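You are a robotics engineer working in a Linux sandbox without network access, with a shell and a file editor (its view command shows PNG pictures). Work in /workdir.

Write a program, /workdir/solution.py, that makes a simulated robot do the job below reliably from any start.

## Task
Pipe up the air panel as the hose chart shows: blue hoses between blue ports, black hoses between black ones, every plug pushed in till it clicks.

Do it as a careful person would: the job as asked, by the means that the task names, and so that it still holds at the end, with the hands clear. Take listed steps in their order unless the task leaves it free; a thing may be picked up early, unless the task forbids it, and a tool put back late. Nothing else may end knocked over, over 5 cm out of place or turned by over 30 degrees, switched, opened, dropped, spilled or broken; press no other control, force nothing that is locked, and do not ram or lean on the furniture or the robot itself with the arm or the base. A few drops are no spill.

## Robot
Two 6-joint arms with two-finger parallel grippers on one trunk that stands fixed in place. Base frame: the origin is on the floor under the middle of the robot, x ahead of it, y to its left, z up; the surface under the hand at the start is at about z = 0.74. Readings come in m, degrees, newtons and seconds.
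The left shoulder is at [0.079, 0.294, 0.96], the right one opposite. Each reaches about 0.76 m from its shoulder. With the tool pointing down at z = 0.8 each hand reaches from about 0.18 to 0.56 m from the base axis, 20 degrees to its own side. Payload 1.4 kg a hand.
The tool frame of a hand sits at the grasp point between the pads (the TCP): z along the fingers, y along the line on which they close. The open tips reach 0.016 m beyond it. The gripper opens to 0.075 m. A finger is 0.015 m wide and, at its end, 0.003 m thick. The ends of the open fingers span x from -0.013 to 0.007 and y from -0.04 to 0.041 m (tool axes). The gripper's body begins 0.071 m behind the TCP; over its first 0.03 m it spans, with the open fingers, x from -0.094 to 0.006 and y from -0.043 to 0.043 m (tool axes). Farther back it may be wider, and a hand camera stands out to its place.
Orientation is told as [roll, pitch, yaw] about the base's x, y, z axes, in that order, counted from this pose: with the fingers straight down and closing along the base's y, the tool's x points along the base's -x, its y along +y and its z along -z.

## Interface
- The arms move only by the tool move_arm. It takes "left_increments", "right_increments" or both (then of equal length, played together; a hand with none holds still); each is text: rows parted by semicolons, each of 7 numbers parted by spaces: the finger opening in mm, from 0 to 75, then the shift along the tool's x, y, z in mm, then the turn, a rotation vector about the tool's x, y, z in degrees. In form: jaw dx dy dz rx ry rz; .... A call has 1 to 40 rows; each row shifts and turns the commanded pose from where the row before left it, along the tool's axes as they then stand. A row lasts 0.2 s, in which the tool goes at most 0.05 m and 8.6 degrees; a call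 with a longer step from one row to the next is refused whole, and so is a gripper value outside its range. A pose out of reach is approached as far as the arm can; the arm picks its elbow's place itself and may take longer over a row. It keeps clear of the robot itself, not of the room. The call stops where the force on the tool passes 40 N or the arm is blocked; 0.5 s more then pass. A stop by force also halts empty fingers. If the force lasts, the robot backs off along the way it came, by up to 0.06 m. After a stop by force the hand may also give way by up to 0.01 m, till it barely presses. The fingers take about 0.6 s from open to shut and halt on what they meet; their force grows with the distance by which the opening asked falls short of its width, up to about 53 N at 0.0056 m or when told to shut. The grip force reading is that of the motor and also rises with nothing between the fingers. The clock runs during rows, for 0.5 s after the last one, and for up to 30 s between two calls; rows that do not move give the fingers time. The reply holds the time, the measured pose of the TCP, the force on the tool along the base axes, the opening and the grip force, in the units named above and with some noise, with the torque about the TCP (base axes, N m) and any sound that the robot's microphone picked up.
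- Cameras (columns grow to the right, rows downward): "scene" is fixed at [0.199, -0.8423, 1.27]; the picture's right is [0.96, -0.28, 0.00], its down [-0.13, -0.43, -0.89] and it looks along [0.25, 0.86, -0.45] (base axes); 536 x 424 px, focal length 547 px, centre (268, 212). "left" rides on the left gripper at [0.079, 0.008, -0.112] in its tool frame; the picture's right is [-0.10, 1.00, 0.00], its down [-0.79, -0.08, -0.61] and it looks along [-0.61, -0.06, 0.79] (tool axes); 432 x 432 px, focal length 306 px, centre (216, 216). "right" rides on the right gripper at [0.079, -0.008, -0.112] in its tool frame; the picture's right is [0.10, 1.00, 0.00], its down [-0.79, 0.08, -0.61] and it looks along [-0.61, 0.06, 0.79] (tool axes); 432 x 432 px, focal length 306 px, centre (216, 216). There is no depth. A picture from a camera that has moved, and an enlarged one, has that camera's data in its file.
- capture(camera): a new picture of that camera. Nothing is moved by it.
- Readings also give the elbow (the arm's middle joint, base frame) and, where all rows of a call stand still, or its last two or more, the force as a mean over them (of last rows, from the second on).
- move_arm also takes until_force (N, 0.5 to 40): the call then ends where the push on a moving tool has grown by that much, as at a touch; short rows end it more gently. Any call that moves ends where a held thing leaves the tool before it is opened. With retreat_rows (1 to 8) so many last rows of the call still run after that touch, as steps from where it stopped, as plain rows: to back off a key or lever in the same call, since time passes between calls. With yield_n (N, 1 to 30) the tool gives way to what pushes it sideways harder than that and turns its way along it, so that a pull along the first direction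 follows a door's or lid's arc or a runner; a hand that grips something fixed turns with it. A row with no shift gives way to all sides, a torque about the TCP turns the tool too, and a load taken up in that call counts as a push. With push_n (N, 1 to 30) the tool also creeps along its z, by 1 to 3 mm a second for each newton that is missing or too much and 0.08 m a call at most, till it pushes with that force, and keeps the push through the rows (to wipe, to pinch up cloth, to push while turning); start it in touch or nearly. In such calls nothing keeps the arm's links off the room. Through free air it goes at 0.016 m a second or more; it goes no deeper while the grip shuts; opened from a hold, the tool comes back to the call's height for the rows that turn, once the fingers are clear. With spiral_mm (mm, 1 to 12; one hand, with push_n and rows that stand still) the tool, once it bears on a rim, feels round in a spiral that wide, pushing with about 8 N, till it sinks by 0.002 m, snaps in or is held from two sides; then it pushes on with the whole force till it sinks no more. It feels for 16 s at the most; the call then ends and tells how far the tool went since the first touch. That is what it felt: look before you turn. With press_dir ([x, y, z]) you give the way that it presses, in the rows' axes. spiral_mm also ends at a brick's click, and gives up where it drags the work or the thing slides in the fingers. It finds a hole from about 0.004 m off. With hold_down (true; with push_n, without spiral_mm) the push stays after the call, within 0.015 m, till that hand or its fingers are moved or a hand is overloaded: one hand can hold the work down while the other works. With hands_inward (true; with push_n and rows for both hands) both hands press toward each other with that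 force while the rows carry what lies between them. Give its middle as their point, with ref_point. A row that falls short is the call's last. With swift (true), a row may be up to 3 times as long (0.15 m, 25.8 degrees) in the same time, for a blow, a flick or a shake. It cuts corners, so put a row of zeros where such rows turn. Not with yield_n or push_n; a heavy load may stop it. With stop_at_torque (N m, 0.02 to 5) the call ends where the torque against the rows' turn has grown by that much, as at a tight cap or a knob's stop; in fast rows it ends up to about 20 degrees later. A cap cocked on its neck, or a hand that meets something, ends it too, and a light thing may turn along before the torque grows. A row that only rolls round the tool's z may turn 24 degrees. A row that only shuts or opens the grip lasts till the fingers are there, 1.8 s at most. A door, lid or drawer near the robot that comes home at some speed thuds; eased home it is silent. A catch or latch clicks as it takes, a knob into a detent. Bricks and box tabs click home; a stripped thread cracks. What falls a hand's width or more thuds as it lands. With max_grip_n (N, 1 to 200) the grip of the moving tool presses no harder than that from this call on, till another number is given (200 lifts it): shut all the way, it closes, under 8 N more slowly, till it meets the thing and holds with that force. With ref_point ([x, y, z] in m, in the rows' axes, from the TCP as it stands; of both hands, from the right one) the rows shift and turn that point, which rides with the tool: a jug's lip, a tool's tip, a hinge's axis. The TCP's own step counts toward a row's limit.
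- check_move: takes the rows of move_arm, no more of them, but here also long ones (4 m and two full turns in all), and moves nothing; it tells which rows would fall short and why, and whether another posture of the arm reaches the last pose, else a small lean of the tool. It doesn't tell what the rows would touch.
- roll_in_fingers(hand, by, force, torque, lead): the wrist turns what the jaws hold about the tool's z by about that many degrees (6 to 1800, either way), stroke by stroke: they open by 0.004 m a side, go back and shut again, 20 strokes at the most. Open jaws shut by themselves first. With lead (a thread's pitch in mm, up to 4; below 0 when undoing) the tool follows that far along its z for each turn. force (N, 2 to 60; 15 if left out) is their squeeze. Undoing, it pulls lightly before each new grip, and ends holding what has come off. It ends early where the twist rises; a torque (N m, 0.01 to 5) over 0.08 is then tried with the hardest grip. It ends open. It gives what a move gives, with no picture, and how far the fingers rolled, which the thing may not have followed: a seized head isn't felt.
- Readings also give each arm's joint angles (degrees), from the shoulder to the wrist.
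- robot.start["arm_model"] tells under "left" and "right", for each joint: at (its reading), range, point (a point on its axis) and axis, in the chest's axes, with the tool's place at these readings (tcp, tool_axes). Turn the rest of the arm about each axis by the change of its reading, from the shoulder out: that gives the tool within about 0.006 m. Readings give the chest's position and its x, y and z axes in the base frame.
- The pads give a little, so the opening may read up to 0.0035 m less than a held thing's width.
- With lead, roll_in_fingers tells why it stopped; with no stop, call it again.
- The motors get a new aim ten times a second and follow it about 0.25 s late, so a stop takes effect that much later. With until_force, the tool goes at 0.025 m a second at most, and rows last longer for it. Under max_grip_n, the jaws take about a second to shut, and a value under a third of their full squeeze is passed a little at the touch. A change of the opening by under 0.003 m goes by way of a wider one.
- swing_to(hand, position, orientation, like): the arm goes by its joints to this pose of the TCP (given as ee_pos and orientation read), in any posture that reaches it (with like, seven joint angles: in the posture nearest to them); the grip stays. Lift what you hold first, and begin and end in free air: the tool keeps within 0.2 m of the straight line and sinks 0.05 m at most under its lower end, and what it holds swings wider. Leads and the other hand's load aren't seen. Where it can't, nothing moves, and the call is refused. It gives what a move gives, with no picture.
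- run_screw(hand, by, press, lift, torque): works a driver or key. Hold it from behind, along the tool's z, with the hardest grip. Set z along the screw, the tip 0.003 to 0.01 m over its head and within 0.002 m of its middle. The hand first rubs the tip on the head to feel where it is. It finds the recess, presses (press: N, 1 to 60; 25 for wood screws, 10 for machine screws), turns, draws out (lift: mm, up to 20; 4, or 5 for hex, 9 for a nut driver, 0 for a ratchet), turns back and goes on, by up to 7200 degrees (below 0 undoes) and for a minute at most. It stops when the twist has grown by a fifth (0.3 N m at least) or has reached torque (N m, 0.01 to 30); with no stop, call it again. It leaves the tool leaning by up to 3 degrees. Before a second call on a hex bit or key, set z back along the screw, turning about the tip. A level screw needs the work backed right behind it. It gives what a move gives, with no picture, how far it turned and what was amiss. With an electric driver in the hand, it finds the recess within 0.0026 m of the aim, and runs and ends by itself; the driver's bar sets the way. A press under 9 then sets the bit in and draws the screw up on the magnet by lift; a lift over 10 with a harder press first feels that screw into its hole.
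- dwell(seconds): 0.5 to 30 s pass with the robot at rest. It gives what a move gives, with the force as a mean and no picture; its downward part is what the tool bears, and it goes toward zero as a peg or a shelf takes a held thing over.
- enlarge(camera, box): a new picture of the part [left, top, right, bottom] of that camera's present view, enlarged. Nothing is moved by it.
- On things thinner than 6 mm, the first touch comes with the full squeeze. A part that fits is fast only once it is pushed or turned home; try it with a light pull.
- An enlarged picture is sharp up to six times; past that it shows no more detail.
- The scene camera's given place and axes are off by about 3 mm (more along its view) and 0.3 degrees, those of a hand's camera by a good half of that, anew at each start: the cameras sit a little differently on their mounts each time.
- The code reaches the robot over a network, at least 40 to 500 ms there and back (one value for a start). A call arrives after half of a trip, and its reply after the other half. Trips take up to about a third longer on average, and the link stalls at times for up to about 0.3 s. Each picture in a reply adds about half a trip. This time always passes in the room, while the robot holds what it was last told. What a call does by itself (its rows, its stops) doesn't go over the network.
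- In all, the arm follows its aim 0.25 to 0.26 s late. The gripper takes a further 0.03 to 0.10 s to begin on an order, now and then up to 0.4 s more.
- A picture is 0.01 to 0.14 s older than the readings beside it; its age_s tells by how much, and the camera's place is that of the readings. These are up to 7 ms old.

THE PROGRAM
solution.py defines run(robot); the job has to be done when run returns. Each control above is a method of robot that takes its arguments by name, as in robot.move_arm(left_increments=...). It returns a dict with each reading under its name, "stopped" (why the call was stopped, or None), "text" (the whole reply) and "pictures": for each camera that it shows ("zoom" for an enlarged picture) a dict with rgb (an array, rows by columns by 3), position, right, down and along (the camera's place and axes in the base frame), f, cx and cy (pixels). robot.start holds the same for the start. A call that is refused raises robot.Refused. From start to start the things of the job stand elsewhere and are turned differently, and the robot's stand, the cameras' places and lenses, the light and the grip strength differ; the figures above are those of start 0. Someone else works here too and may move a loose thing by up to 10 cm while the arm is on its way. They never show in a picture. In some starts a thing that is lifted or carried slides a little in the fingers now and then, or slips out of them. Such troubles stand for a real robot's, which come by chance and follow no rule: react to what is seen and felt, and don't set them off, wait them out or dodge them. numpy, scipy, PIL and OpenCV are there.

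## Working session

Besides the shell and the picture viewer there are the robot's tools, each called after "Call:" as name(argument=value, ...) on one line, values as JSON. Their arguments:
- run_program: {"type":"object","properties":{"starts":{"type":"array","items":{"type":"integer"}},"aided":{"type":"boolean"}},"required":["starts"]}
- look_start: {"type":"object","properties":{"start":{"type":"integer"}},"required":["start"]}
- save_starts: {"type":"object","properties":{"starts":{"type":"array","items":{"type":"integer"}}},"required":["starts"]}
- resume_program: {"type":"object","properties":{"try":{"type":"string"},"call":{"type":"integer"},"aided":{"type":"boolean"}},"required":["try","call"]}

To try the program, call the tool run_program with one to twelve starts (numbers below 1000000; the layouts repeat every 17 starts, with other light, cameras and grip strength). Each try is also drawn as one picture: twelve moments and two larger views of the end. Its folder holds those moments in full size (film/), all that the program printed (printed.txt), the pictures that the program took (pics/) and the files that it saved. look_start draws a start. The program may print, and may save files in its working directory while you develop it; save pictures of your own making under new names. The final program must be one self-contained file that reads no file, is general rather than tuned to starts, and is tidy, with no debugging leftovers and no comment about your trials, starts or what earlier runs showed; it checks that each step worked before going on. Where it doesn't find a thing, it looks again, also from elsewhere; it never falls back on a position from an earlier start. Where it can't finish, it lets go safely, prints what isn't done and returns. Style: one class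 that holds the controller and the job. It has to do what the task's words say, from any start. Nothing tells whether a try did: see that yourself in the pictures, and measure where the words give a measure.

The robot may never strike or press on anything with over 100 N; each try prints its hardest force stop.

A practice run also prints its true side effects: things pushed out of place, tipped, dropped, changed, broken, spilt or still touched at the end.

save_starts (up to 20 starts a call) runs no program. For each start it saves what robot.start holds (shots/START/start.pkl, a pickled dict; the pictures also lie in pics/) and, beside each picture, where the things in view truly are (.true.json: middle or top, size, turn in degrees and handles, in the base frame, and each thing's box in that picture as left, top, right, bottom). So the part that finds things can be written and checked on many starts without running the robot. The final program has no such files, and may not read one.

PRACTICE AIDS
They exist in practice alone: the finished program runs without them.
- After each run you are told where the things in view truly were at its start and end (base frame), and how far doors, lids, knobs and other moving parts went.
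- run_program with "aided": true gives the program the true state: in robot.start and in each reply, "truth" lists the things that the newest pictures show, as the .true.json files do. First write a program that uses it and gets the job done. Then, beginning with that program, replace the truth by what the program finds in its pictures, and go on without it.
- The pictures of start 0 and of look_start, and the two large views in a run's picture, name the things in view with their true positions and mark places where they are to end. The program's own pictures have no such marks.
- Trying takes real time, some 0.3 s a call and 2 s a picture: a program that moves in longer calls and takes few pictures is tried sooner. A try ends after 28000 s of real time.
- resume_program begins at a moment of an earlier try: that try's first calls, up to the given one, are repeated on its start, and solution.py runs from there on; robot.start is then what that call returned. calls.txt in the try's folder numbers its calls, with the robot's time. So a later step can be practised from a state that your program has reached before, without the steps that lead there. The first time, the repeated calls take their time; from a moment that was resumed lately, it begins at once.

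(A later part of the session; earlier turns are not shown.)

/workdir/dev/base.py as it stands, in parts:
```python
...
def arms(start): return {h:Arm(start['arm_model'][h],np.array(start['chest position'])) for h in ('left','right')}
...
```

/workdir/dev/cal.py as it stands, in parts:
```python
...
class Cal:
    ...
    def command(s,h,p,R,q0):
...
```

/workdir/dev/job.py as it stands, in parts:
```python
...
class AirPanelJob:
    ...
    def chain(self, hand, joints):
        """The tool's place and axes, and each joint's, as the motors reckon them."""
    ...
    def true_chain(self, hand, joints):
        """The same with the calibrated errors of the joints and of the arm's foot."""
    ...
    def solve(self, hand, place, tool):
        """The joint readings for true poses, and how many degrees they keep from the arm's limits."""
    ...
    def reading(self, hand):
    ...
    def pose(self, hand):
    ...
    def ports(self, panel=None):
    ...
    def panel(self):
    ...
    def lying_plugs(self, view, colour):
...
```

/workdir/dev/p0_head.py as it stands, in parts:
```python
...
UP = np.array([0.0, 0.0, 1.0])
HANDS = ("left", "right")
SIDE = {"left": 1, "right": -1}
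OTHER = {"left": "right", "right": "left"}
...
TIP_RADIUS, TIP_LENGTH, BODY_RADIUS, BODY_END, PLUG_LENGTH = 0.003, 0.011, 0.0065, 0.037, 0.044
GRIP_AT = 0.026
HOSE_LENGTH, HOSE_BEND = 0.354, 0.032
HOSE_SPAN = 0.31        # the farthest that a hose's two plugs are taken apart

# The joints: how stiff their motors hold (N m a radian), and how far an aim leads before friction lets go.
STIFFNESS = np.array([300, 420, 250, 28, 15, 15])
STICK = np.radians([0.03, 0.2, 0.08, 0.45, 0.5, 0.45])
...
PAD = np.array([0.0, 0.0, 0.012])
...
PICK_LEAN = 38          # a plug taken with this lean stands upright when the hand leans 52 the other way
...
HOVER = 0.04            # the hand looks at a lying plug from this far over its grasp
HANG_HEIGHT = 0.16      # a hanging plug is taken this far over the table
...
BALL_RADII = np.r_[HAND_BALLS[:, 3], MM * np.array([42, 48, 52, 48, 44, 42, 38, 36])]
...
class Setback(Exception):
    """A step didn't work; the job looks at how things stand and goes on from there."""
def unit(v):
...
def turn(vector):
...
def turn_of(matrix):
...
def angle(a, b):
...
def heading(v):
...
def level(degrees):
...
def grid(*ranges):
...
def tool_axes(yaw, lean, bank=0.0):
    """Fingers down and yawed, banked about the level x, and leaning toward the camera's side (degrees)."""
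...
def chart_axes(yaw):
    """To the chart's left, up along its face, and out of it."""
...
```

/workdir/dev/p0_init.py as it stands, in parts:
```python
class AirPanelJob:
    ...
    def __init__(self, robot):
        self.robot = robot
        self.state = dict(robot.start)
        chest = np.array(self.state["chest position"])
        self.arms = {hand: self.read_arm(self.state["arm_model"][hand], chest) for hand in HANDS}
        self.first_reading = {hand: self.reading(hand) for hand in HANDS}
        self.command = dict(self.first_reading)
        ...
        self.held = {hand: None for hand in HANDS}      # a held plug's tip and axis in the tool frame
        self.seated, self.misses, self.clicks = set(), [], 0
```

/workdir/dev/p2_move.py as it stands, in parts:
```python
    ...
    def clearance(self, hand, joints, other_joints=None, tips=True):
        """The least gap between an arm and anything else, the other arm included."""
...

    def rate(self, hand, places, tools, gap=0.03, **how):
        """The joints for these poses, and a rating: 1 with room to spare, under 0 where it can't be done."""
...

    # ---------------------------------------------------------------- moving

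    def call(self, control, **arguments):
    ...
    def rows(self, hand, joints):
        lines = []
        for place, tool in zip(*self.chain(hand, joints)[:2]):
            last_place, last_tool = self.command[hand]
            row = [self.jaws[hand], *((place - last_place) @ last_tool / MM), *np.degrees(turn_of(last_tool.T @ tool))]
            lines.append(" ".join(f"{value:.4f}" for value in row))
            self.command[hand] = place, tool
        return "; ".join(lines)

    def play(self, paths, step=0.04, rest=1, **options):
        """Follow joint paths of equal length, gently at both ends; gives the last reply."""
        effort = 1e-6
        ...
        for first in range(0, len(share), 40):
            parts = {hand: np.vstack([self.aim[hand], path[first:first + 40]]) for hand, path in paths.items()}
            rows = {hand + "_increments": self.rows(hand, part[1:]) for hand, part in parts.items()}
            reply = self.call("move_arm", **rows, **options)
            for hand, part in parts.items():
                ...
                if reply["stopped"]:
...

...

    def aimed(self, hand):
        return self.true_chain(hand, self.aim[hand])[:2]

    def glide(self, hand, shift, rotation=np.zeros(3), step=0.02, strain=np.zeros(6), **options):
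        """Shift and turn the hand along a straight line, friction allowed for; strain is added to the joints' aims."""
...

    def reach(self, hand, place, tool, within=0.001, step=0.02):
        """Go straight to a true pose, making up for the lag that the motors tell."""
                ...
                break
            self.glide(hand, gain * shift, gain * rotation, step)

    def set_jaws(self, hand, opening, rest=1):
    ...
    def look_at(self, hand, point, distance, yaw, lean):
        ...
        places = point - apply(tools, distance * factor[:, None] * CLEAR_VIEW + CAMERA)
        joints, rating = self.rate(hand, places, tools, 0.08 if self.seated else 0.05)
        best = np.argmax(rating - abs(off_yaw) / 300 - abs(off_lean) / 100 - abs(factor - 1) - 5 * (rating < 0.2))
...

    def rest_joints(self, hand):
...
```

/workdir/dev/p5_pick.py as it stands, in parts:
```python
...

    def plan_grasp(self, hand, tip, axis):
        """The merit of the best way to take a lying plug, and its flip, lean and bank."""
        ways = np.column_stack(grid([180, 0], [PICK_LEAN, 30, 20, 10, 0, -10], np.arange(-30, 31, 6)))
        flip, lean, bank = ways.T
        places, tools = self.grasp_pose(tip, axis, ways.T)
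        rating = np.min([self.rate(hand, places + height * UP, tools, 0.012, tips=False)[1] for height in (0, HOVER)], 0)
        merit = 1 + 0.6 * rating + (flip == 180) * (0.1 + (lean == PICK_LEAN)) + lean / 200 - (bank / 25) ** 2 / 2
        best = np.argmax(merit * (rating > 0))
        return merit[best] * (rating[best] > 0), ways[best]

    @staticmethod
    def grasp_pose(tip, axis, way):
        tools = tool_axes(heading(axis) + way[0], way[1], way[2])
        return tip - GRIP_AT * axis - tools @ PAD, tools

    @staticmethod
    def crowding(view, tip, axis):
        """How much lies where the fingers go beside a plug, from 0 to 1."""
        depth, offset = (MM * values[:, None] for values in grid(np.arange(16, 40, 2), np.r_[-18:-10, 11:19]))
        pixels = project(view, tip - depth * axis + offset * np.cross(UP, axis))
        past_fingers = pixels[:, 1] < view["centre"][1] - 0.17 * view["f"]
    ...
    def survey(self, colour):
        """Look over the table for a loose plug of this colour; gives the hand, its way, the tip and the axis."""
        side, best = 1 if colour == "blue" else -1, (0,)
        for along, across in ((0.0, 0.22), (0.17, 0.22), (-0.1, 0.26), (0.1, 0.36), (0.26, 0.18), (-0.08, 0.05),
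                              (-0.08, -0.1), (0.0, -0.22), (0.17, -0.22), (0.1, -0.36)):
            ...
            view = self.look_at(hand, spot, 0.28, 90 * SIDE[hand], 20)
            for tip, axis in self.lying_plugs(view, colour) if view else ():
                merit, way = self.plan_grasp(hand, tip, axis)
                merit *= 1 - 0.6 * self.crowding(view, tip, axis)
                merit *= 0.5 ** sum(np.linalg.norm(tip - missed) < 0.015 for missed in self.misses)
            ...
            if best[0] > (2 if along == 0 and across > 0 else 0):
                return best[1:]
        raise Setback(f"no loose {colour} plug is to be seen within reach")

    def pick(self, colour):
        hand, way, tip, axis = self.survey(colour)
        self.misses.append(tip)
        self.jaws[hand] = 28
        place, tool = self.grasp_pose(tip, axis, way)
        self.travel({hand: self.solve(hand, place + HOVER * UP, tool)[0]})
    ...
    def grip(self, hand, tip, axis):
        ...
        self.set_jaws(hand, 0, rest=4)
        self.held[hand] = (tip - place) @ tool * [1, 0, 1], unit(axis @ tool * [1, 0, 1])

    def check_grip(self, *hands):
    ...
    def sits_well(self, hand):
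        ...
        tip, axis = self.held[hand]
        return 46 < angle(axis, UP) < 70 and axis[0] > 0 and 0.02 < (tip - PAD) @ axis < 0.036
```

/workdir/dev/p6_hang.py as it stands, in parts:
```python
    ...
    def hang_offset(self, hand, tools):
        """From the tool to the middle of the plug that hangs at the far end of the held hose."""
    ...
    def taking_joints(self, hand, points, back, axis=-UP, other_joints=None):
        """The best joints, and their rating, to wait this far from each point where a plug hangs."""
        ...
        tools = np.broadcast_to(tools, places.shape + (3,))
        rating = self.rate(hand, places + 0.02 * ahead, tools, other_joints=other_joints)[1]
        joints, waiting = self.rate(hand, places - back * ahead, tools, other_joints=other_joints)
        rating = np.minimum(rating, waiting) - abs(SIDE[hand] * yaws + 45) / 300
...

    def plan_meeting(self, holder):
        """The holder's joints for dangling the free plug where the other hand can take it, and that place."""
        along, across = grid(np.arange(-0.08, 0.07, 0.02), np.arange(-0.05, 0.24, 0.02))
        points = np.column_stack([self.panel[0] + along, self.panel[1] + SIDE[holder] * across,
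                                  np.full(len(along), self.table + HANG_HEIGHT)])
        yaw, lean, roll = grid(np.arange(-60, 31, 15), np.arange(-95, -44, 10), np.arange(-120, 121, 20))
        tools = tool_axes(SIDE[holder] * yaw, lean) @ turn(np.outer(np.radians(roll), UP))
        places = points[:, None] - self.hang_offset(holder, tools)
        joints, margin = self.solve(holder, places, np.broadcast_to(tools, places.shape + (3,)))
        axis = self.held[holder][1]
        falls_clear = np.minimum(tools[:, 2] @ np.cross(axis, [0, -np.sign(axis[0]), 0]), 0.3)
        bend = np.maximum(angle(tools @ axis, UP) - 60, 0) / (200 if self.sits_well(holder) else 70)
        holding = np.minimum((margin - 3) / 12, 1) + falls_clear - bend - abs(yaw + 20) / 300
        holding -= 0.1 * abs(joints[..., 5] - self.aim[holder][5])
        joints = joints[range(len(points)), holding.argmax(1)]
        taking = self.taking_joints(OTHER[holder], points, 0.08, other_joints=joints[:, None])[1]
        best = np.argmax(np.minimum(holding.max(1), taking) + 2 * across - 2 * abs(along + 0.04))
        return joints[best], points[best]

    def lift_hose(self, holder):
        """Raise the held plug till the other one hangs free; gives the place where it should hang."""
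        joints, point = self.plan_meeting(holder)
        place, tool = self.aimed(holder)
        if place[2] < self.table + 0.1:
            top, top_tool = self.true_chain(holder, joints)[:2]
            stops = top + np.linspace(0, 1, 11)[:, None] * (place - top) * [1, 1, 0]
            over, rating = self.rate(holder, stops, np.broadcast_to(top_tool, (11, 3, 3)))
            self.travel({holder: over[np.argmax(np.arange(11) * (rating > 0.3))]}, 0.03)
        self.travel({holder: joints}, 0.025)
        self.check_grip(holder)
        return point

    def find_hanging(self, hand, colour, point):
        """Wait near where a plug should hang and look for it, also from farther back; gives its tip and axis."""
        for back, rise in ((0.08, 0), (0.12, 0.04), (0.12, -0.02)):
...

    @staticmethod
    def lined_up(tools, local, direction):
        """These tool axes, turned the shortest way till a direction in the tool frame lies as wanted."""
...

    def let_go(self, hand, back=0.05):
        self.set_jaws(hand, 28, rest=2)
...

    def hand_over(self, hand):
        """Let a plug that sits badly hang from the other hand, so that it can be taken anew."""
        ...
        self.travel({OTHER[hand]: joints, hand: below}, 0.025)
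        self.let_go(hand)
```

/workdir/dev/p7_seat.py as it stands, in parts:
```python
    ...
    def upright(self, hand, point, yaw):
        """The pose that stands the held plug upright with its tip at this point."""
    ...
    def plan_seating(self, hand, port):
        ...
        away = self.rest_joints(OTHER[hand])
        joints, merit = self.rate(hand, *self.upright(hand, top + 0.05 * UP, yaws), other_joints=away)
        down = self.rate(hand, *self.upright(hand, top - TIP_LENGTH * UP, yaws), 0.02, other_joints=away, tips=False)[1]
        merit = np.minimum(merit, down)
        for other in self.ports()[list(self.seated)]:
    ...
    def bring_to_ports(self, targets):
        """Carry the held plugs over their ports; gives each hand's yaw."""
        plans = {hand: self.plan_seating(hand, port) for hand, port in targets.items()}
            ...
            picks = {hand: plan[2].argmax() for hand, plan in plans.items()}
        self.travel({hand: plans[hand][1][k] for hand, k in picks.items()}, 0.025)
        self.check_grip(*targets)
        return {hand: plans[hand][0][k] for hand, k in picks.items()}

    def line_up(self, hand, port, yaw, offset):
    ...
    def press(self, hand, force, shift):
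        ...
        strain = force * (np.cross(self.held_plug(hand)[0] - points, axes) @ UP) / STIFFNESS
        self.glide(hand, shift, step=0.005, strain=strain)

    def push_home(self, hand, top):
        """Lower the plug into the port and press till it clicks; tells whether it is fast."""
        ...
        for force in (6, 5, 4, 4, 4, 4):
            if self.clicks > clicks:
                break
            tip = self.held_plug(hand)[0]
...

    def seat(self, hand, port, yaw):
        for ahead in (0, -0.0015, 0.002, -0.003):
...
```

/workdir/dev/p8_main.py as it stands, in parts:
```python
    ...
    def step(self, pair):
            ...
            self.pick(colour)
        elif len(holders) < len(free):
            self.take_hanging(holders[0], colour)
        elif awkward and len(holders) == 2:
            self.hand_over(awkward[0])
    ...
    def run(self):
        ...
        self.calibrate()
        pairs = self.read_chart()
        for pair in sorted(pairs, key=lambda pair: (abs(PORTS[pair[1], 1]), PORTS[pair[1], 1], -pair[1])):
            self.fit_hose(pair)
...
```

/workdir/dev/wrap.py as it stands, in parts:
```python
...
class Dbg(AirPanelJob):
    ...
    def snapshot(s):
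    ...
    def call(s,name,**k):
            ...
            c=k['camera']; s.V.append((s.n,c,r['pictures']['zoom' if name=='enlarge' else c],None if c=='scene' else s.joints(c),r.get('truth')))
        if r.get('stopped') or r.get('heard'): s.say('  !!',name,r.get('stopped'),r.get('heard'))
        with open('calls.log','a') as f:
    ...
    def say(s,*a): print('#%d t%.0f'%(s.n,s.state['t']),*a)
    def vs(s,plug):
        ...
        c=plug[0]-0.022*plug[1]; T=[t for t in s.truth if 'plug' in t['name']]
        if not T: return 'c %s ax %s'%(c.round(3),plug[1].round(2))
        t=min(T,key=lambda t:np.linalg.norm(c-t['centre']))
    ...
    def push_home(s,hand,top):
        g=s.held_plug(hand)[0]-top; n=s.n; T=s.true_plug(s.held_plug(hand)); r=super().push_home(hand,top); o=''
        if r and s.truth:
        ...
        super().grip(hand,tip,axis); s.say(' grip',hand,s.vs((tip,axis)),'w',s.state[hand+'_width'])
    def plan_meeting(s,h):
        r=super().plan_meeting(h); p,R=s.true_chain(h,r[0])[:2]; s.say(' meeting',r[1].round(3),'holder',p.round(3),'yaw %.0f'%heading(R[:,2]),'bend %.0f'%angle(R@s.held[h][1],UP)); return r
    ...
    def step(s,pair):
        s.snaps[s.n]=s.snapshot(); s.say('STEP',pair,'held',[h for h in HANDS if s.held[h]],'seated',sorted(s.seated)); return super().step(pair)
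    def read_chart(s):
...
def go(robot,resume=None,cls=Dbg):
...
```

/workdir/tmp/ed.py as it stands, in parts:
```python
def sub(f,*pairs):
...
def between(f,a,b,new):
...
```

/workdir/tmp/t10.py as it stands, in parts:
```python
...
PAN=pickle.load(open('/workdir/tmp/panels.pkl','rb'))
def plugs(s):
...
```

View /workdir/tmp/a.png

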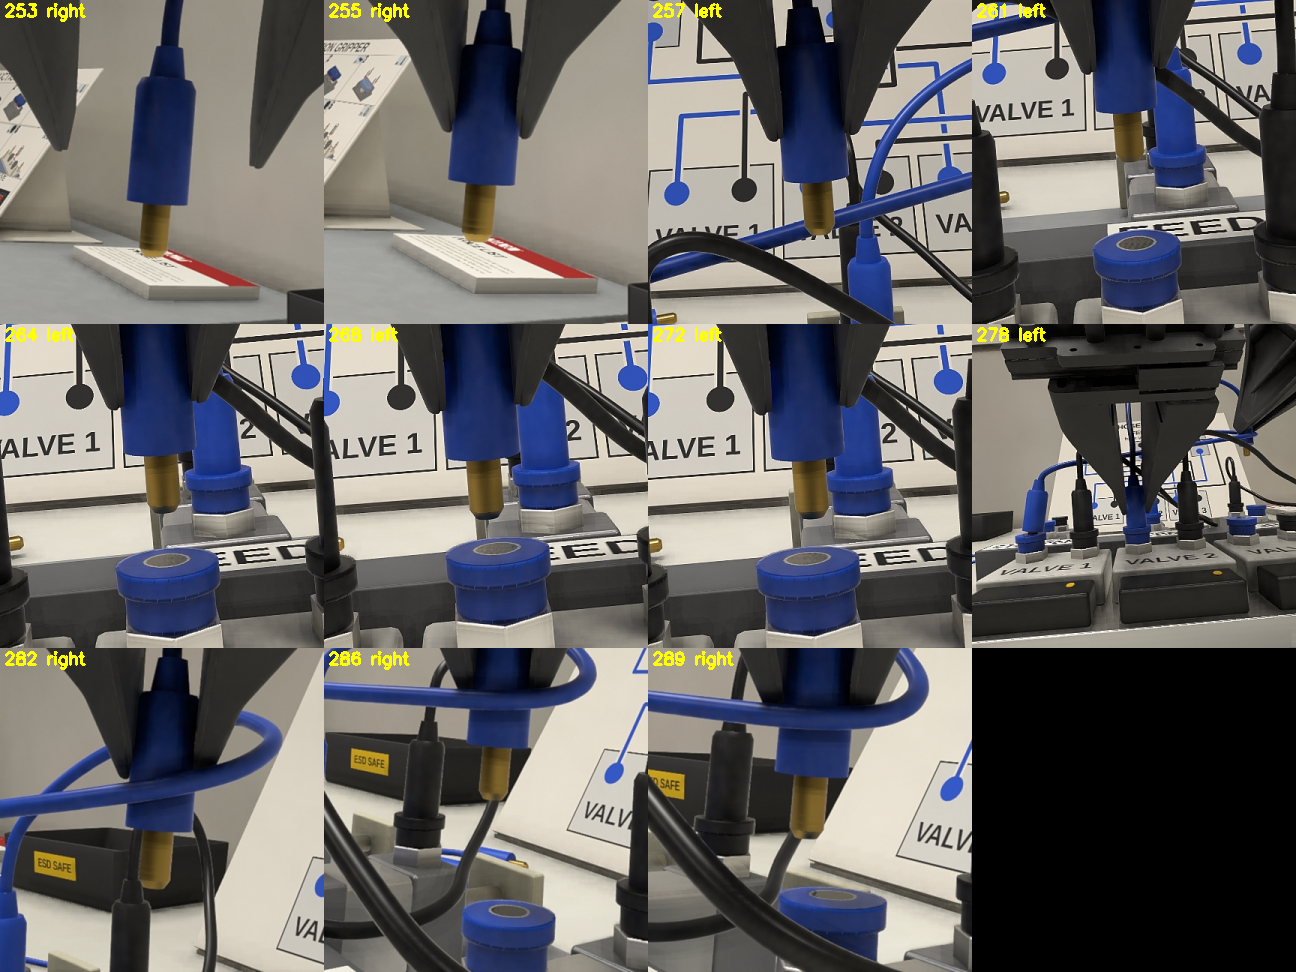

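```bash
cd /workdir
cat > tmp/e.py <<'EOF'
import sys; sys.path.insert(0,'/workdir/tmp')
from ed import *
sub('p0_head.py','''HOSE_SPAN = 0.31        # the farthest that a hose's two plugs are taken apart
''','''HOSE_SPAN = 0.31        # the farthest that a hose's two plugs are taken apart
ARCH_FOOT, ARCH_TOP = 0.06, 0.21        # a fitted hose bends from this far over its ports and stays under that
''')
sub('p0_init.py','''        self.seated, self.misses, self.clicks = set(), [], 0
''','''        self.pairs, self.seated, self.clicks = [], set(), 0
        self.lying, self.misses = [], []                # tips seen on the table, and those that eluded the fingers
''')
between('p2_move.py','    def rate(','    # ---------------------------------------------------------------- moving','''    def hose_gap(self, hand, joints):
        """How far an arm keeps from wherever the fitted hoses may stand."""
        balls, feet = self.balls(hand, joints), self.ports() + ARCH_FOOT * UP
        gap = np.ones(balls.shape[:-1])
        for pair in filter(self.seated.issuperset, self.pairs):
            by_way_of = np.linalg.norm(balls[..., None, :] - feet[list(pair)], axis=-1).sum(-1)
            gap = np.minimum(gap, (by_way_of - HOSE_SPAN) / 2)
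        return (gap - BALL_RADII).min(-1)

    def rate(self, hand, places, tools, gap=0.03, hoses=False, **how):
        """The joints for these poses, and a rating: 1 with room to spare, under 0 where it can't be done."""
        joints, margin = self.solve(hand, places, tools)
        rating = np.minimum(np.minimum((margin - 3) / 12, self.clearance(hand, joints, **how) / gap), 1)
        return joints, np.minimum(rating, 0.5 + self.hose_gap(hand, joints) / 0.06) if hoses else rating

''')
between('p2_move.py','            parts = {hand: np.vstack','    def aimed','''            rows = {hand + "_increments": self.rows(hand, path[first:first + 40]) for hand, path in paths.items()}
            reply = self.call("move_arm", **rows, **options)
            if reply["stopped"]:
                for hand in paths:
                    self.aim[hand], self.command[hand] = self.joints(hand), self.reading(hand)
                raise Setback("the move was " + reply["stopped"])

    def travel(self, goals, step=0.04):
        """Take one or both arms to these joint angles, on a curve that keeps clear of everything."""
        share, random = np.linspace(0, 1, 25)[:, None], np.random.RandomState(0)

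        def shortfall(gaps, enough, slope):
            wanted = np.minimum(gaps[:, :1] + slope * share.T, gaps[:, -1:] + slope * (1 - share.T))
            return np.maximum(np.minimum(wanted, enough) - gaps, 0).max(1)

        best = {hand: np.zeros(6) for hand in goals}
        for spread in (0, 0.4, 0.3, 0.2, 0.12, 0.08):
            sizes = spread * np.linspace(0, 1, 40 if spread else 1)[:, None, None]
            bows = {hand: best[hand] + sizes * random.normal(size=(len(sizes), 1, 6)) * [1, 1, 1, 1, 0.6, 0]
                    for hand in goals}
            paths = {hand: self.aim[hand] + share * (goals[hand] - self.aim[hand]) + 4 * share * (1 - share) * bows[hand]
                     for hand in goals}
            gaps = np.min([self.clearance(hand, paths[hand], paths.get(OTHER[hand])) for hand in goals], 0)
            lack = shortfall(gaps, 0.06, 0.2)
            for hand, path in paths.items():
                low, high = self.arms[hand]["range"].T
                lack += np.maximum(np.maximum(low + 0.03 - path, path - high + 0.03), 0).max((1, 2))
                lack += 0.7 * shortfall(self.hose_gap(hand, path), 0.04, 0.2)
            ends = [self.true_chain(hand, paths.get(hand, self.aim[hand]))[0] for hand in HANDS if self.held[hand]]
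            ends += [self.ports()[port] + ARCH_FOOT * UP for port in self.half_fitted()]
            if len(ends) == 2 and any(self.held[hand] for hand in goals):
                lack += shortfall(HOSE_SPAN - np.linalg.norm(ends[0] - ends[1], axis=-1), 0, 0)
            k = np.argmin(lack + 0.02 * sum(np.linalg.norm(bow[:, 0], axis=1) for bow in bows.values()))
            best = {hand: bows[hand][k, 0] for hand in goals}
            if lack[k] < 0.003:
                break
        if gaps[k].min() < min(gaps[k, 0], gaps[k, -1], 0.01) - 0.005:
            raise Setback("there is no clear way for the arm")
        self.play({hand: path[k] for hand, path in paths.items()}, step)
        for hand in goals:
            self.settle(hand)

    def settle(self, hand):
        """In free air the arm comes to rest where it is told to, so its reading corrects the reckoned command."""
        (place, tool), (read_place, read_tool) = self.command[hand], self.reading(hand)
        rotation = np.clip(0.4 * turn_of(read_tool @ tool.T), -0.01, 0.01)
        self.command[hand] = place + np.clip(0.4 * (read_place - place), -0.004, 0.004), turn(rotation) @ tool

    def half_fitted(self):
        """The ports that hold one end of a hose whose other end isn't seated."""
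        return [port for pair in self.pairs for port in pair if self.seated.intersection(pair) == {port}]

''')
sub('p2_move.py','''        for place, tool in zip(*self.chain(hand, joints)[:2]):
''','''        for aim, place, tool in zip(joints, *self.chain(hand, joints)[:2]):
''','''            self.command[hand] = place, tool
        return''','''            self.lead[hand] = np.clip(self.lead[hand] + aim - self.aim[hand], -STICK, STICK)
            self.aim[hand], self.command[hand] = aim, (place, tool)
        return''',
'''    def play(self, paths, step=0.04, rest=1, **options):
        """Follow joint paths of equal length, gently at both ends; gives the last reply."""''','''    def play(self, paths, step=0.04, rest=1):
        """Follow joint paths of equal length, gently at both ends."""''','**rows, **options)','**rows)',
'0.08 if self.seated else 0.05)','0.05, hoses=True)')
between('p2_move.py','    def glide','    def reach','''    def line(self, hand, shift, rotation=np.zeros(3), strain=np.zeros(6)):
        """The joints' aims that shift and turn the hand in a straight line, with friction allowed for."""
        place, tool = self.aimed(hand)
        share = np.linspace(0, 1, 12)[:, None]
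        path, margin = self.solve(hand, place + share * shift, turn(share * rotation) @ tool)
        if margin[-1] < min(margin[0], 0) - 1 or abs(np.diff(path, axis=0)).max() > 0.5:
            raise Setback("a pose is out of reach")
        change = path[-1] - path[0] + strain
        slack = (STICK * np.sign(change) - self.lead[hand]) * np.minimum(abs(change) / (0.4 * STICK), 1) ** 2
        return path + self.aim[hand] - path[0] + share * strain + np.minimum(6 * share, 1) * slack

    def glide(self, hand, shift, step=0.02, **how):
        self.play({hand: self.line(hand, shift, **how)}, step)

''')
sub('p2_move.py','self.glide(hand, gain * shift, gain * rotation, step)','self.glide(hand, gain * shift, step, rotation=gain * rotation)')

between('p5_pick.py','    def plan_grasp','    @staticmethod\n    def grasp_pose','''    def plan_grasp(self, hand, tip, axis):
        """The merit of the best way to take a lying plug, and the hand's turn from the plug, lean and bank.

        The merit is over 2 where the plug can be seated from that grasp.
        """
        best = (0, None)
        for flips, leans in (([180], [PICK_LEAN, 31]), ([180, 0], [40, 20, 0, -20, -35, -48])):
            flip, skew, lean, bank = grid(flips, np.arange(-24, 25, 8), leans, np.arange(-24, 25, 8))
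            ways = np.array([flip + skew, lean, bank])
            places, tools = self.grasp_pose(tip, axis, ways)
            rating = np.minimum(*(self.rate(hand, places + height * UP, tools, 0.012, tips=False)[1]
                                  for height in (0, HOVER)))
            merit = 1 + 0.6 * rating - (bank / 36) ** 2 - (skew / 48) ** 2
            merit += 1.4 + (lean - PICK_LEAN) / 50 if len(flips) == 1 else -abs(lean - 10) / 200
            k = np.argmax(merit * (rating > 0))
            if rating[k] > 0:
                return merit[k], ways[:, k]
        return best

''')
sub('p5_pick.py','''        best = (0, None)
        for flips''','''        for flips''','''        return best

    @staticmethod
    def grasp_pose''','''        return 0, None

    @staticmethod
    def grasp_pose''','The merit is over 2 where','The merit is over 1.7 where',
'''            for tip, axis in self.lying_plugs(view, colour) if view else ():
''','''            for tip, axis in self.lying_plugs(view, colour) if view else ():
                self.lying.append(tip)
''','''        side, best = 1 if colour == "blue" else -1, (0,)
''','''        side, best, self.lying = 1 if colour == "blue" else -1, (0,), []
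''','''        self.jaws[hand] = 28
        place''','''        self.lying = [other for other in self.lying if np.linalg.norm(other - tip) > 0.06]
        self.jaws[hand] = 28 + abs((way[0] + 90) % 180 - 90) / 4
        place''',
'''        self.held[hand] = (tip - place) @ tool * [1, 0, 1], unit(axis @ tool * [1, 0, 1])
''','''        self.held[hand] = (tip - place) @ tool * [1, 0, 1], unit(axis @ tool * [1, 0, 1])
''','46 < angle(axis, UP) < 70','44 < angle(axis, UP) < 66')
s=open('/workdir/dev/p5_pick.py').read()
open('/workdir/dev/p5_pick.py','w').write(s+'''
    def lay_down(self, hand):
        """Draw a plug that sits badly to a free place on the table where it can be taken well, and let it go."""
        along, across, way = grid(np.arange(-0.08, 0.11, 0.03), np.arange(0.17, 0.26, 0.02), np.arange(-130, -69, 10))
        tips = np.column_stack([self.panel[0] + along, self.panel[1] + SIDE[hand] * across, self.table + 0 * along])
        tips, axes = tips + BODY_RADIUS * UP, level(SIDE[hand] * way)
        tip, axis = self.held[hand]
        tools = tool_axes(heading(axes) + 180 * (axis[0] > 0), np.sign(axis[0]) * (90 - angle(axis, UP)))
        places = tips - tools @ tip
        behind, merit = self.rate(hand, places + 0.03 * UP - 0.1 * axes, tools, 0.015)
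        for poses in ((places, tools), self.grasp_pose(tips, axes, (180, PICK_LEAN, 0))):
            merit = np.minimum(merit, self.rate(hand, *poses, 0.025, tips=False)[1])
        for other in self.lying:
            merit = np.minimum(merit, np.linalg.norm((tips - other)[:, :2] * [1, 0.4], axis=1) / 0.08)
        for port in self.half_fitted():
            merit = np.minimum(merit, (HOSE_SPAN + 0.08 - np.linalg.norm(places - self.ports()[port], axis=1)) / 0.2)
        k = np.argmax(merit - abs(way + 100) / 150 - abs(along) - 2 * abs(across - 0.21))
        if merit[k] <= 0:
            raise Setback("there is no place to lay the plug down")
        if self.half_fitted():
            behind[k] = self.solve(hand, places[k] + 0.03 * UP, tools[k])[0]
        self.travel({hand: behind[k]}, 0.025)
        self.reach(hand, places[k] + 0.015 * UP, tools[k], 0.004)
        self.glide(hand, (places[k][2] - self.pose(hand)[0][2]) * UP, 0.006)
        self.let_go(hand, HOVER * UP)
''')

sub('p6_hang.py','''tools, other_joints=other_joints)[1]''','''tools, hoses=True, other_joints=other_joints)[1]''',
'''places - back * ahead, tools, other_joints''','''places - back * ahead, tools, hoses=True, other_joints''')
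between('p6_hang.py','    def plan_meeting','    def find_hanging','''    def plan_meeting(self, holder):
        """The holder's joints for dangling the free plug where the other hand can take it, and that place.

        The hose leaves the holder toward the other hand, so that it can't wind round the fingers later.
        """
        along, across = grid(np.arange(-0.08, 0.07, 0.02), np.arange(0.05, 0.24, 0.02))
        points = np.column_stack([self.panel[0] + along, self.panel[1] + SIDE[holder] * across,
                                  np.full(len(along), self.table + HANG_HEIGHT)])
        yaw, lean, roll = grid(np.arange(-45, 31, 15), np.arange(-95, -44, 10), np.arange(-120, 121, 15))
        tools = tool_axes(SIDE[holder] * yaw, lean) @ turn(np.outer(np.radians(roll), UP))
        axis = self.held[holder][1]
        tools = tools[(tools @ axis)[:, 1] * SIDE[holder] > 0.5 * abs(axis[0])]
        places = points[:, None] - self.hang_offset(holder, tools)
        joints, margin = self.solve(holder, places, np.broadcast_to(tools, places.shape + (3,)))
        holding = np.minimum((margin - 3) / 12, 1) - abs(angle(tools @ axis, UP) - 80) / 100
        holding -= abs(heading(tools[..., 2])) / 300
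        joints = joints[range(len(points)), holding.argmax(1)]
        taking = self.taking_joints(OTHER[holder], points, 0.08, other_joints=joints[:, None])[1]
        best = np.argmax(np.minimum(holding.max(1), taking) + 2 * across - 2 * abs(along + 0.04))
        return joints[best], points[best]

    def lift_hose(self, holder):
        """Raise the held plug till the other one hangs free; gives the place where it should hang."""
        joints, point = self.plan_meeting(holder)
        if abs(joints[5] - self.aim[holder][5]) > 1.5:
            place = np.r_[point[0], point[1] + 0.06 * SIDE[holder], self.table + 0.25]
            fingers_down = self.solve(holder, place, tool_axes(0, -12))[0]
            for roll in (self.aim[holder][5], joints[5]):
                self.travel({holder: np.r_[fingers_down[:5], roll]}, 0.03)
        self.travel({holder: joints}, 0.025)
        self.check_grip(holder)
        return point

''')
between('p6_hang.py','    def let_go','    def hand_over','''    def let_go(self, hand, away):
        self.set_jaws(hand, 28, rest=2)
        self.held[hand] = None
        self.glide(hand, away, 0.015)

''')
sub('p6_hang.py','self.let_go(hand)','self.let_go(hand, -0.05 * self.aimed(hand)[1][:, 2])')
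sub('p7_seat.py','''        joints, merit = self.rate(hand, *self.upright(hand, top + 0.05 * UP, yaws), other_joints=away)
''','''        joints, merit = self.rate(hand, *self.upright(hand, top + 0.05 * UP, yaws), other_joints=away)
        merit = np.minimum(merit, (self.solve(hand, *self.upright(hand, top + ARCH_TOP * UP, yaws))[1] - 3) / 6)
''','''        self.travel({hand: plans[hand][1][k] for hand, k in picks.items()}, 0.025)
        self.check_grip(*targets)
        return {hand: plans[hand][0][k] for hand, k in picks.items()}
''','''        yaws = {hand: plans[hand][0][k] for hand, k in picks.items()}
        above = {hand: self.upright(hand, self.ports()[port] + ARCH_TOP * UP, yaws[hand]) for hand, port in targets.items()}
        self.travel({hand: self.solve(hand, *above[hand])[0] for hand in targets}, 0.025)
        self.play({hand: self.line(hand, (0.05 - ARCH_TOP) * UP) for hand in targets}, 0.02)
        self.check_grip(*targets)
        return yaws
''','"""Carry the held plugs over their ports; gives each hand\'s yaw."""','"""Carry the held plugs over the fitted hoses and down to their ports; gives each hand\'s yaw."""',
'''                self.let_go(hand)
''','''                self.let_go(hand, -0.1 * self.aimed(hand)[1][:, 2])
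''','self.glide(hand, shift, step=0.005, strain=strain)','self.glide(hand, shift, 0.005, strain=strain)')
between('p7_seat.py','''        if self.clicks > clicks:
            return True''','    def seat(','''        if self.clicks == clicks:
            self.glide(hand, 0.02 * UP, 0.005)
        return self.clicks > clicks

''')
sub('p8_main.py','''        elif len(holders) < len(free):''','''        elif awkward == holders[:1] == holders:
            self.lay_down(holders[0])
        elif len(holders) < len(free):''','''        elif awkward and len(holders) == 2:''','''        elif awkward:''',
'''        pairs = self.read_chart()
        for pair in sorted(pairs,''','''        self.pairs = self.read_chart()
        for pair in sorted(self.pairs,''')
sub('wrap.py',"    def plan_meeting(s,h):","""    def lay_down(s,h):
        super().lay_down(h); s.say(' laid',s.pose(h)[0].round(3))
    def plan_meeting(s,h):""",
"""        s.snaps[s.n]=s.snapshot(); s.say('STEP',""","""        for k in s.seated:
            for t in s.truth:
                if 'plug' in t['name'] and np.linalg.norm((t['centre']-s.ports()[k])[:2])<.015 and (t['centre'][2]>.8085 or t['tilt']>5): s.say('LOOSE',k,t['centre'],t['tilt'])
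        s.snaps[s.n]=s.snapshot(); s.say('STEP',""",
"        if r.get('stopped') or r.get('heard'):","""        lag=max([np.linalg.norm(s.reading(h)[0]-s.command[h][0]) for h in HANDS if h+'_increments' in k] or [0])
        if lag>.014 and not getattr(s,'pushing',0): s.say('LAG %.0f'%(lag*1000),[f.name for f in traceback.extract_stack()[-5:-2]])
        if r.get('stopped') or r.get('heard'):""",
"r=super().push_home(hand,top); o=''","s.pushing=1; r=super().push_home(hand,top); s.pushing=0; o=''",
"c %s ax","c %s ax")
sub('wrap.py',"        if not T: return 'c %s","        if not T or min(np.linalg.norm(c-t['centre']) for t in T)>.025: return 'c %s")
EOF
python3 tmp/e.py && python3 dev/build.py && cd tmp && cat > t12.py <<'EOF'
from t11 import *
for s in range(17):
    j=mk(s); j.panel_guess=np.array([PAN[s][0],PAN[s][1],.7955,0]); j.chart=np.array([PAN[s][0]+.3,PAN[s][1],.74]),chart_axes(0.)
    for h in HANDS: j.aim[h]=j.rest_joints(h); j.jaws[h]=28
    out=[]; t0=time.time()
    for t in plugs(s):
        c=np.array(t['centre']); ax=level(t['yaw']+90.); side=1 if 'blue' in t['name'] else -1
        if ax[1]*side>0: ax=-ax
        m,w=j.plan_grasp(HANDS[side<0],c+.022*ax,ax)
        if m<2.8: out.append('%s%d,%d:%.1f%s'%('b' if side>0 else 'k',(c[0]-j.panel[0])*100,abs(c[1]-j.panel[1])*100,m,w))
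    t1=time.time(); j.pairs=[(4,6),(0,8),(2,10),(5,7),(1,9),(3,11)]; j.seated={0,8,1,9,2,10,3,11,5,7}
    for h in HANDS:
        j.held[h]=(PAD+GRIP_AT*np.array([.79,0,.616]),np.array([.79,0,.616])); q,p=j.plan_meeting(h); j.held[h]=None
        out.append('| %s J %s r %.1f'%(((p-j.panel[:3])*100).round()[:2],np.degrees(q[3:]).round(),j.taking_joints(OTHER[h],p,.08,other_joints=q)[1]))
    print(s,j.panel[:2].round(2),'%.1f %.1f'%(t1-t0,time.time()-t1),' '.join(out))
EOF
python3 t12.py
```

```text
0 [0.45 0.03] 0.2 0.3 b14,25:2.0[204  31 -24] b17,23:1.4[180 -20  -8] | [-6. 23.] J [  11.  127. -101.] r 0.8 | [ -6. -23.] J [  10.  117. -103.] r 1.0
1 [ 0.4  -0.06] 0.1 0.3 | [-6. 23.] J [  13.  132. -101.] r 0.8 | [ -6. -23.] J [  18.  121. -102.] r 0.7
2 [ 0.45 -0.02] 0.1 0.3 b-9,20:2.8[156  38   0] b16,22:2.7[196  31  -8] | [-8. 23.] J [  11.  117. -102.] r 1.0 | [ -6. -23.] J [  10.  127. -101.] r 1.0
3 [ 0.46 -0.09] 0.1 0.3 k14,27:1.6[156  31  24] k17,25:1.4[-16  20  -8] b5,21:2.8[156  38   0] | [-6. 23.] J [   7.  128. -101.] r 0.9 | [ -6. -21.] J [  10.  115. -103.] r 0.8
4 [ 0.4  -0.12] 0.1 0.3 k5,24:2.8[172  31   8] | [-6. 23.] J [ 11. 143. -98.] r 0.9 | [ -6. -21.] J [  1.  76. -89.] r 0.6
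5 [ 0.45 -0.02] 0.2 0.3 b21,9:0.6[ 24 -48  -8] b25,10:1.8[180  31 -24] | [-4. 23.] J [   8.  112. -103.] r 0.8 | [ -6. -23.] J [  11.  130. -101.] r 1.0
6 [ 0.34 -0.03] 0.1 0.3 | [-8. 23.] J [ 28. 149. -97.] r 0.4 | [ -6. -23.] J [  28.  112. -103.] r 0.4
7 [ 0.39 -0.08] 0.1 0.3 b-1,22:2.8[156  38   0] b2,24:2.8[156  38   0] | [-6. 23.] J [ 13. 138. -99.] r 0.8 | [ -8. -23.] J [  22.  114. -103.] r 0.6
8 [ 0.45 -0.07] 0.1 0.3 b10,21:2.8[156  38   0] b13,23:2.8[156  38   0] | [-6. 23.] J [   8.  125. -101.] r 0.9 | [ -6. -23.] J [  11.  115. -103.] r 0.9
9 [ 0.45 -0.12] 0.1 0.3 | [-6. 23.] J [   7.  135. -100.] r 0.9 | [ -8. -19.] J [  14.  111. -103.] r 0.7
10 [0.41 0.04] 0.1 0.3 b20,17:2.6[204  31  -8] b24,15:2.4[204  31 -16] | [-8. 23.] J [  20.  131. -101.] r 0.7 | [ -8. -23.] J [  17.  130. -101.] r 0.9
11 [ 0.39 -0.03] 0.1 0.3 b12,22:2.8[188  31  -8] b15,20:2.7[196  31  -8] | [-8. 23.] J [  19.  131. -101.] r 0.8 | [ -6. -23.] J [  19.  133. -100.] r 0.7
12 [ 0.45 -0.06] 0.1 0.3 b5,24:2.8[204  38   0] | [-8. 23.] J [  11.  128. -101.] r 1.0 | [ -8. -23.] J [  14.  118. -102.] r 0.9
13 [ 0.4  -0.16] 0.1 0.3 | [-6. 23.] J [ 10. 148. -97.] r 0.9 | [ -6. -17.] J [  1.  75. -89.] r 0.3
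14 [ 0.41 -0.13] 0.1 0.3 | [-6. 23.] J [ 10. 143. -98.] r 0.9 | [ -8. -21.] J [  3.  72. -88.] r 0.5
15 [0.44 0.04] 0.1 0.3 b0,24:2.2[156  38   0] b12,21:2.7[196  31  -8] b16,20:2.6[204  31  -8] | [-6. 23.] J [  12.  125. -101.] r 0.8 | [ -6. -23.] J [  10.  120. -102.] r 1.0
16 [ 0.35 -0.07] 0.1 0.3 | [-4. 23.] J [ 17. 142. -99.] r 0.6 | [ -6. -23.] J [  27.  123. -102.] r 0.4
```

Call:
run_program(starts=[0,2,5], aided=true)

```text
start 0: the program ran to its end; ended at 828 s after 438 calls; force stops 0; side effects: none; picture: runs/019_start0/film.png
truly, at the start (base frame, m): blue air hose middle [0.416, 0.358, 0.744]; blue hose plug middle [0.385, 0.253, 0.746], turned -6.0 degrees; blue hose plug middle [0.423, 0.247, 0.746], turned -3.0 degrees; black air hose middle [0.295, -0.293, 0.742]; black hose plug middle [0.316, -0.184, 0.746], turned -22.0 degrees; black hose plug middle [0.353, -0.199, 0.746], turned -22.0 degrees; blue air hose middle [0.448, 0.381, 0.744]; blue hose plug middle [0.467, 0.271, 0.747], turned 9.0 degrees; blue hose plug middle [0.505, 0.285, 0.746], turned 22.0 degrees; black air hose middle [0.466, -0.337, 0.743]; black hose plug middle [0.46, -0.226, 0.746], turned -6.0 degrees; black hose plug middle [0.5, -0.231, 0.746], turned -4.0 degrees; blue air hose middle [0.669, 0.364, 0.743]; blue hose plug middle [0.592, 0.285, 0.746], turned 142.0 degrees; blue hose plug middle [0.625, 0.263, 0.746], turned 144.0 degrees; black air hose middle [0.634, -0.32, 0.743]
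truly, at the end (base frame, m): blue air hose middle [0.506, 0.072, 0.906]; blue hose plug middle [0.45, 0.116, 0.808], turned 125.0 degrees; blue hose plug middle [0.53, 0.03, 0.807], turned 177.0 degrees; black air hose middle [0.545, 0.001, 0.892]; black hose plug middle [0.575, -0.075, 0.807], turned 62.0 degrees; black hose plug middle [0.45, 0.013, 0.807], turned -5.0 degrees; blue air hose middle [0.509, 0.033, 0.899]; blue hose plug middle [0.53, 0.135, 0.807], turned 124.0 degrees; blue hose plug middle [0.45, -0.021, 0.807], turned 170.0 degrees; black air hose middle [0.54, 0.118, 0.838]; black hose plug middle [0.575, 0.03, 0.808], turned 59.0 degrees; black hose plug middle [0.45, 0.081, 0.807], turned -19.0 degrees; blue air hose middle [0.462, -0.042, 0.826]; blue hose plug middle [0.53, -0.075, 0.807], turned -135.0 degrees; blue hose plug middle [0.45, 0.047, 0.808], turned 176.0 degrees; black air hose middle [0.525, 0.044, 0.895]

start 2: the program ran to its end; ended at 750 s after 442 calls; force stops 0; side effects: none; picture: runs/019_start2/film.png
truly, at the start (base frame, m): blue air hose middle [0.315, 0.281, 0.743]; blue hose plug middle [0.358, 0.18, 0.746], turned -146.0 degrees; blue hose plug middle [0.392, 0.202, 0.746], turned -147.0 degrees; black air hose middle [0.395, -0.355, 0.743]; black hose plug middle [0.378, -0.246, 0.746], turned 0.0 degrees; black hose plug middle [0.418, -0.247, 0.746], turned 2.0 degrees; blue air hose middle [0.508, 0.303, 0.743]; blue hose plug middle [0.468, 0.2, 0.746], turned 165.0 degrees; blue hose plug middle [0.507, 0.192, 0.746], turned 167.0 degrees; black air hose middle [0.508, -0.37, 0.743]; black hose plug middle [0.457, -0.271, 0.746], turned 19.0 degrees; black hose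 plug middle [0.495, -0.26, 0.746], turned 21.0 degrees; blue air hose middle [0.607, 0.313, 0.743]; blue hose plug middle [0.578, 0.206, 0.746], turned 170.0 degrees; blue hose plug middle [0.618, 0.203, 0.746], turned 173.0 degrees; black air hose middle [0.565, -0.331, 0.743]
truly, at the end (base frame, m): blue air hose middle [0.451, 0.026, 0.849]; blue hose plug middle [0.45, -0.071, 0.808], turned 172.0 degrees; blue hose plug middle [0.53, 0.085, 0.808], turned 123.0 degrees; black air hose middle [0.51, 0.017, 0.907]; black hose plug middle [0.45, 0.031, 0.807], turned -36.0 degrees; black hose plug middle [0.575, -0.02, 0.807], turned 55.0 degrees; blue air hose middle [0.521, 0.034, 0.9]; blue hose plug middle [0.45, 0.065, 0.807], turned 121.0 degrees; blue hose plug middle [0.53, -0.02, 0.807], turned 177.0 degrees; black air hose middle [0.529, 0.004, 0.893]; black hose plug middle [0.45, -0.105, 0.807], turned 43.0 degrees; black hose plug middle [0.575, 0.085, 0.807], turned -17.0 degrees; blue air hose middle [0.525, -0.064, 0.899]; blue hose plug middle [0.45, -0.003, 0.807], turned -174.0 degrees; blue hose plug middle [0.53, -0.125, 0.807], turned 178.0 degrees; black air hose middle [0.546, -0.046, 0.889]

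start 5: the program ran to its end; ended at 739 s after 364 calls; force stops 0; side effects: none; picture: runs/019_start5/film.png
truly, at the start (base frame, m): blue air hose middle [0.312, 0.273, 0.743]; blue hose plug middle [0.32, 0.162, 0.746], turned -169.0 degrees; blue hose plug middle [0.359, 0.172, 0.746], turned -167.0 degrees; black air hose middle [0.326, -0.268, 0.743]; black hose plug middle [0.308, -0.158, 0.746], turned 0.0 degrees; black hose plug middle [0.348, -0.159, 0.746], turned 3.0 degrees; blue air hose middle [0.418, 0.308, 0.743]; blue hose plug middle [0.434, 0.198, 0.746], turned -165.0 degrees; blue hose plug middle [0.472, 0.211, 0.746], turned -163.0 degrees; black air hose middle [0.466, -0.344, 0.743]; black hose plug middle [0.475, -0.233, 0.746], turned -13.0 degrees; black hose plug middle [0.514, -0.243, 0.746], turned -11.0 degrees; blue air hose middle [0.646, 0.188, 0.743]; blue hose plug middle [0.662, 0.078, 0.746], turned -166.0 degrees; blue hose plug middle [0.7, 0.091, 0.746], turned -164.0 degrees; black air hose middle [0.601, -0.344, 0.743]
truly, at the end (base frame, m): blue air hose middle [0.464, -0.008, 0.824]; blue hose plug middle [0.53, -0.02, 0.807], turned -166.0 degrees; blue hose plug middle [0.449, 0.065, 0.807], turned 131.0 degrees; black air hose middle [0.326, -0.268, 0.743]; black hose plug middle [0.308, -0.158, 0.746], turned 0.0 degrees; black hose plug middle [0.348, -0.159, 0.746], turned 3.0 degrees; blue air hose middle [0.521, -0.065, 0.903]; blue hose plug middle [0.45, -0.003, 0.807], turned -178.0 degrees; blue hose plug middle [0.53, -0.125, 0.807], turned -177.0 degrees; black air hose middle [0.499, 0.012, 0.859]; black hose plug middle [0.45, 0.031, 0.807], turned -12.0 degrees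; black hose plug middle [0.575, -0.02, 0.808], turned 38.0 degrees; blue air hose middle [0.646, 0.188, 0.743]; blue hose plug middle [0.662, 0.078, 0.746], turned -166.0 degrees; blue hose plug middle [0.7, 0.091, 0.746], turned -164.0 degrees; black air hose middle [0.541, -0.041, 0.888]
```

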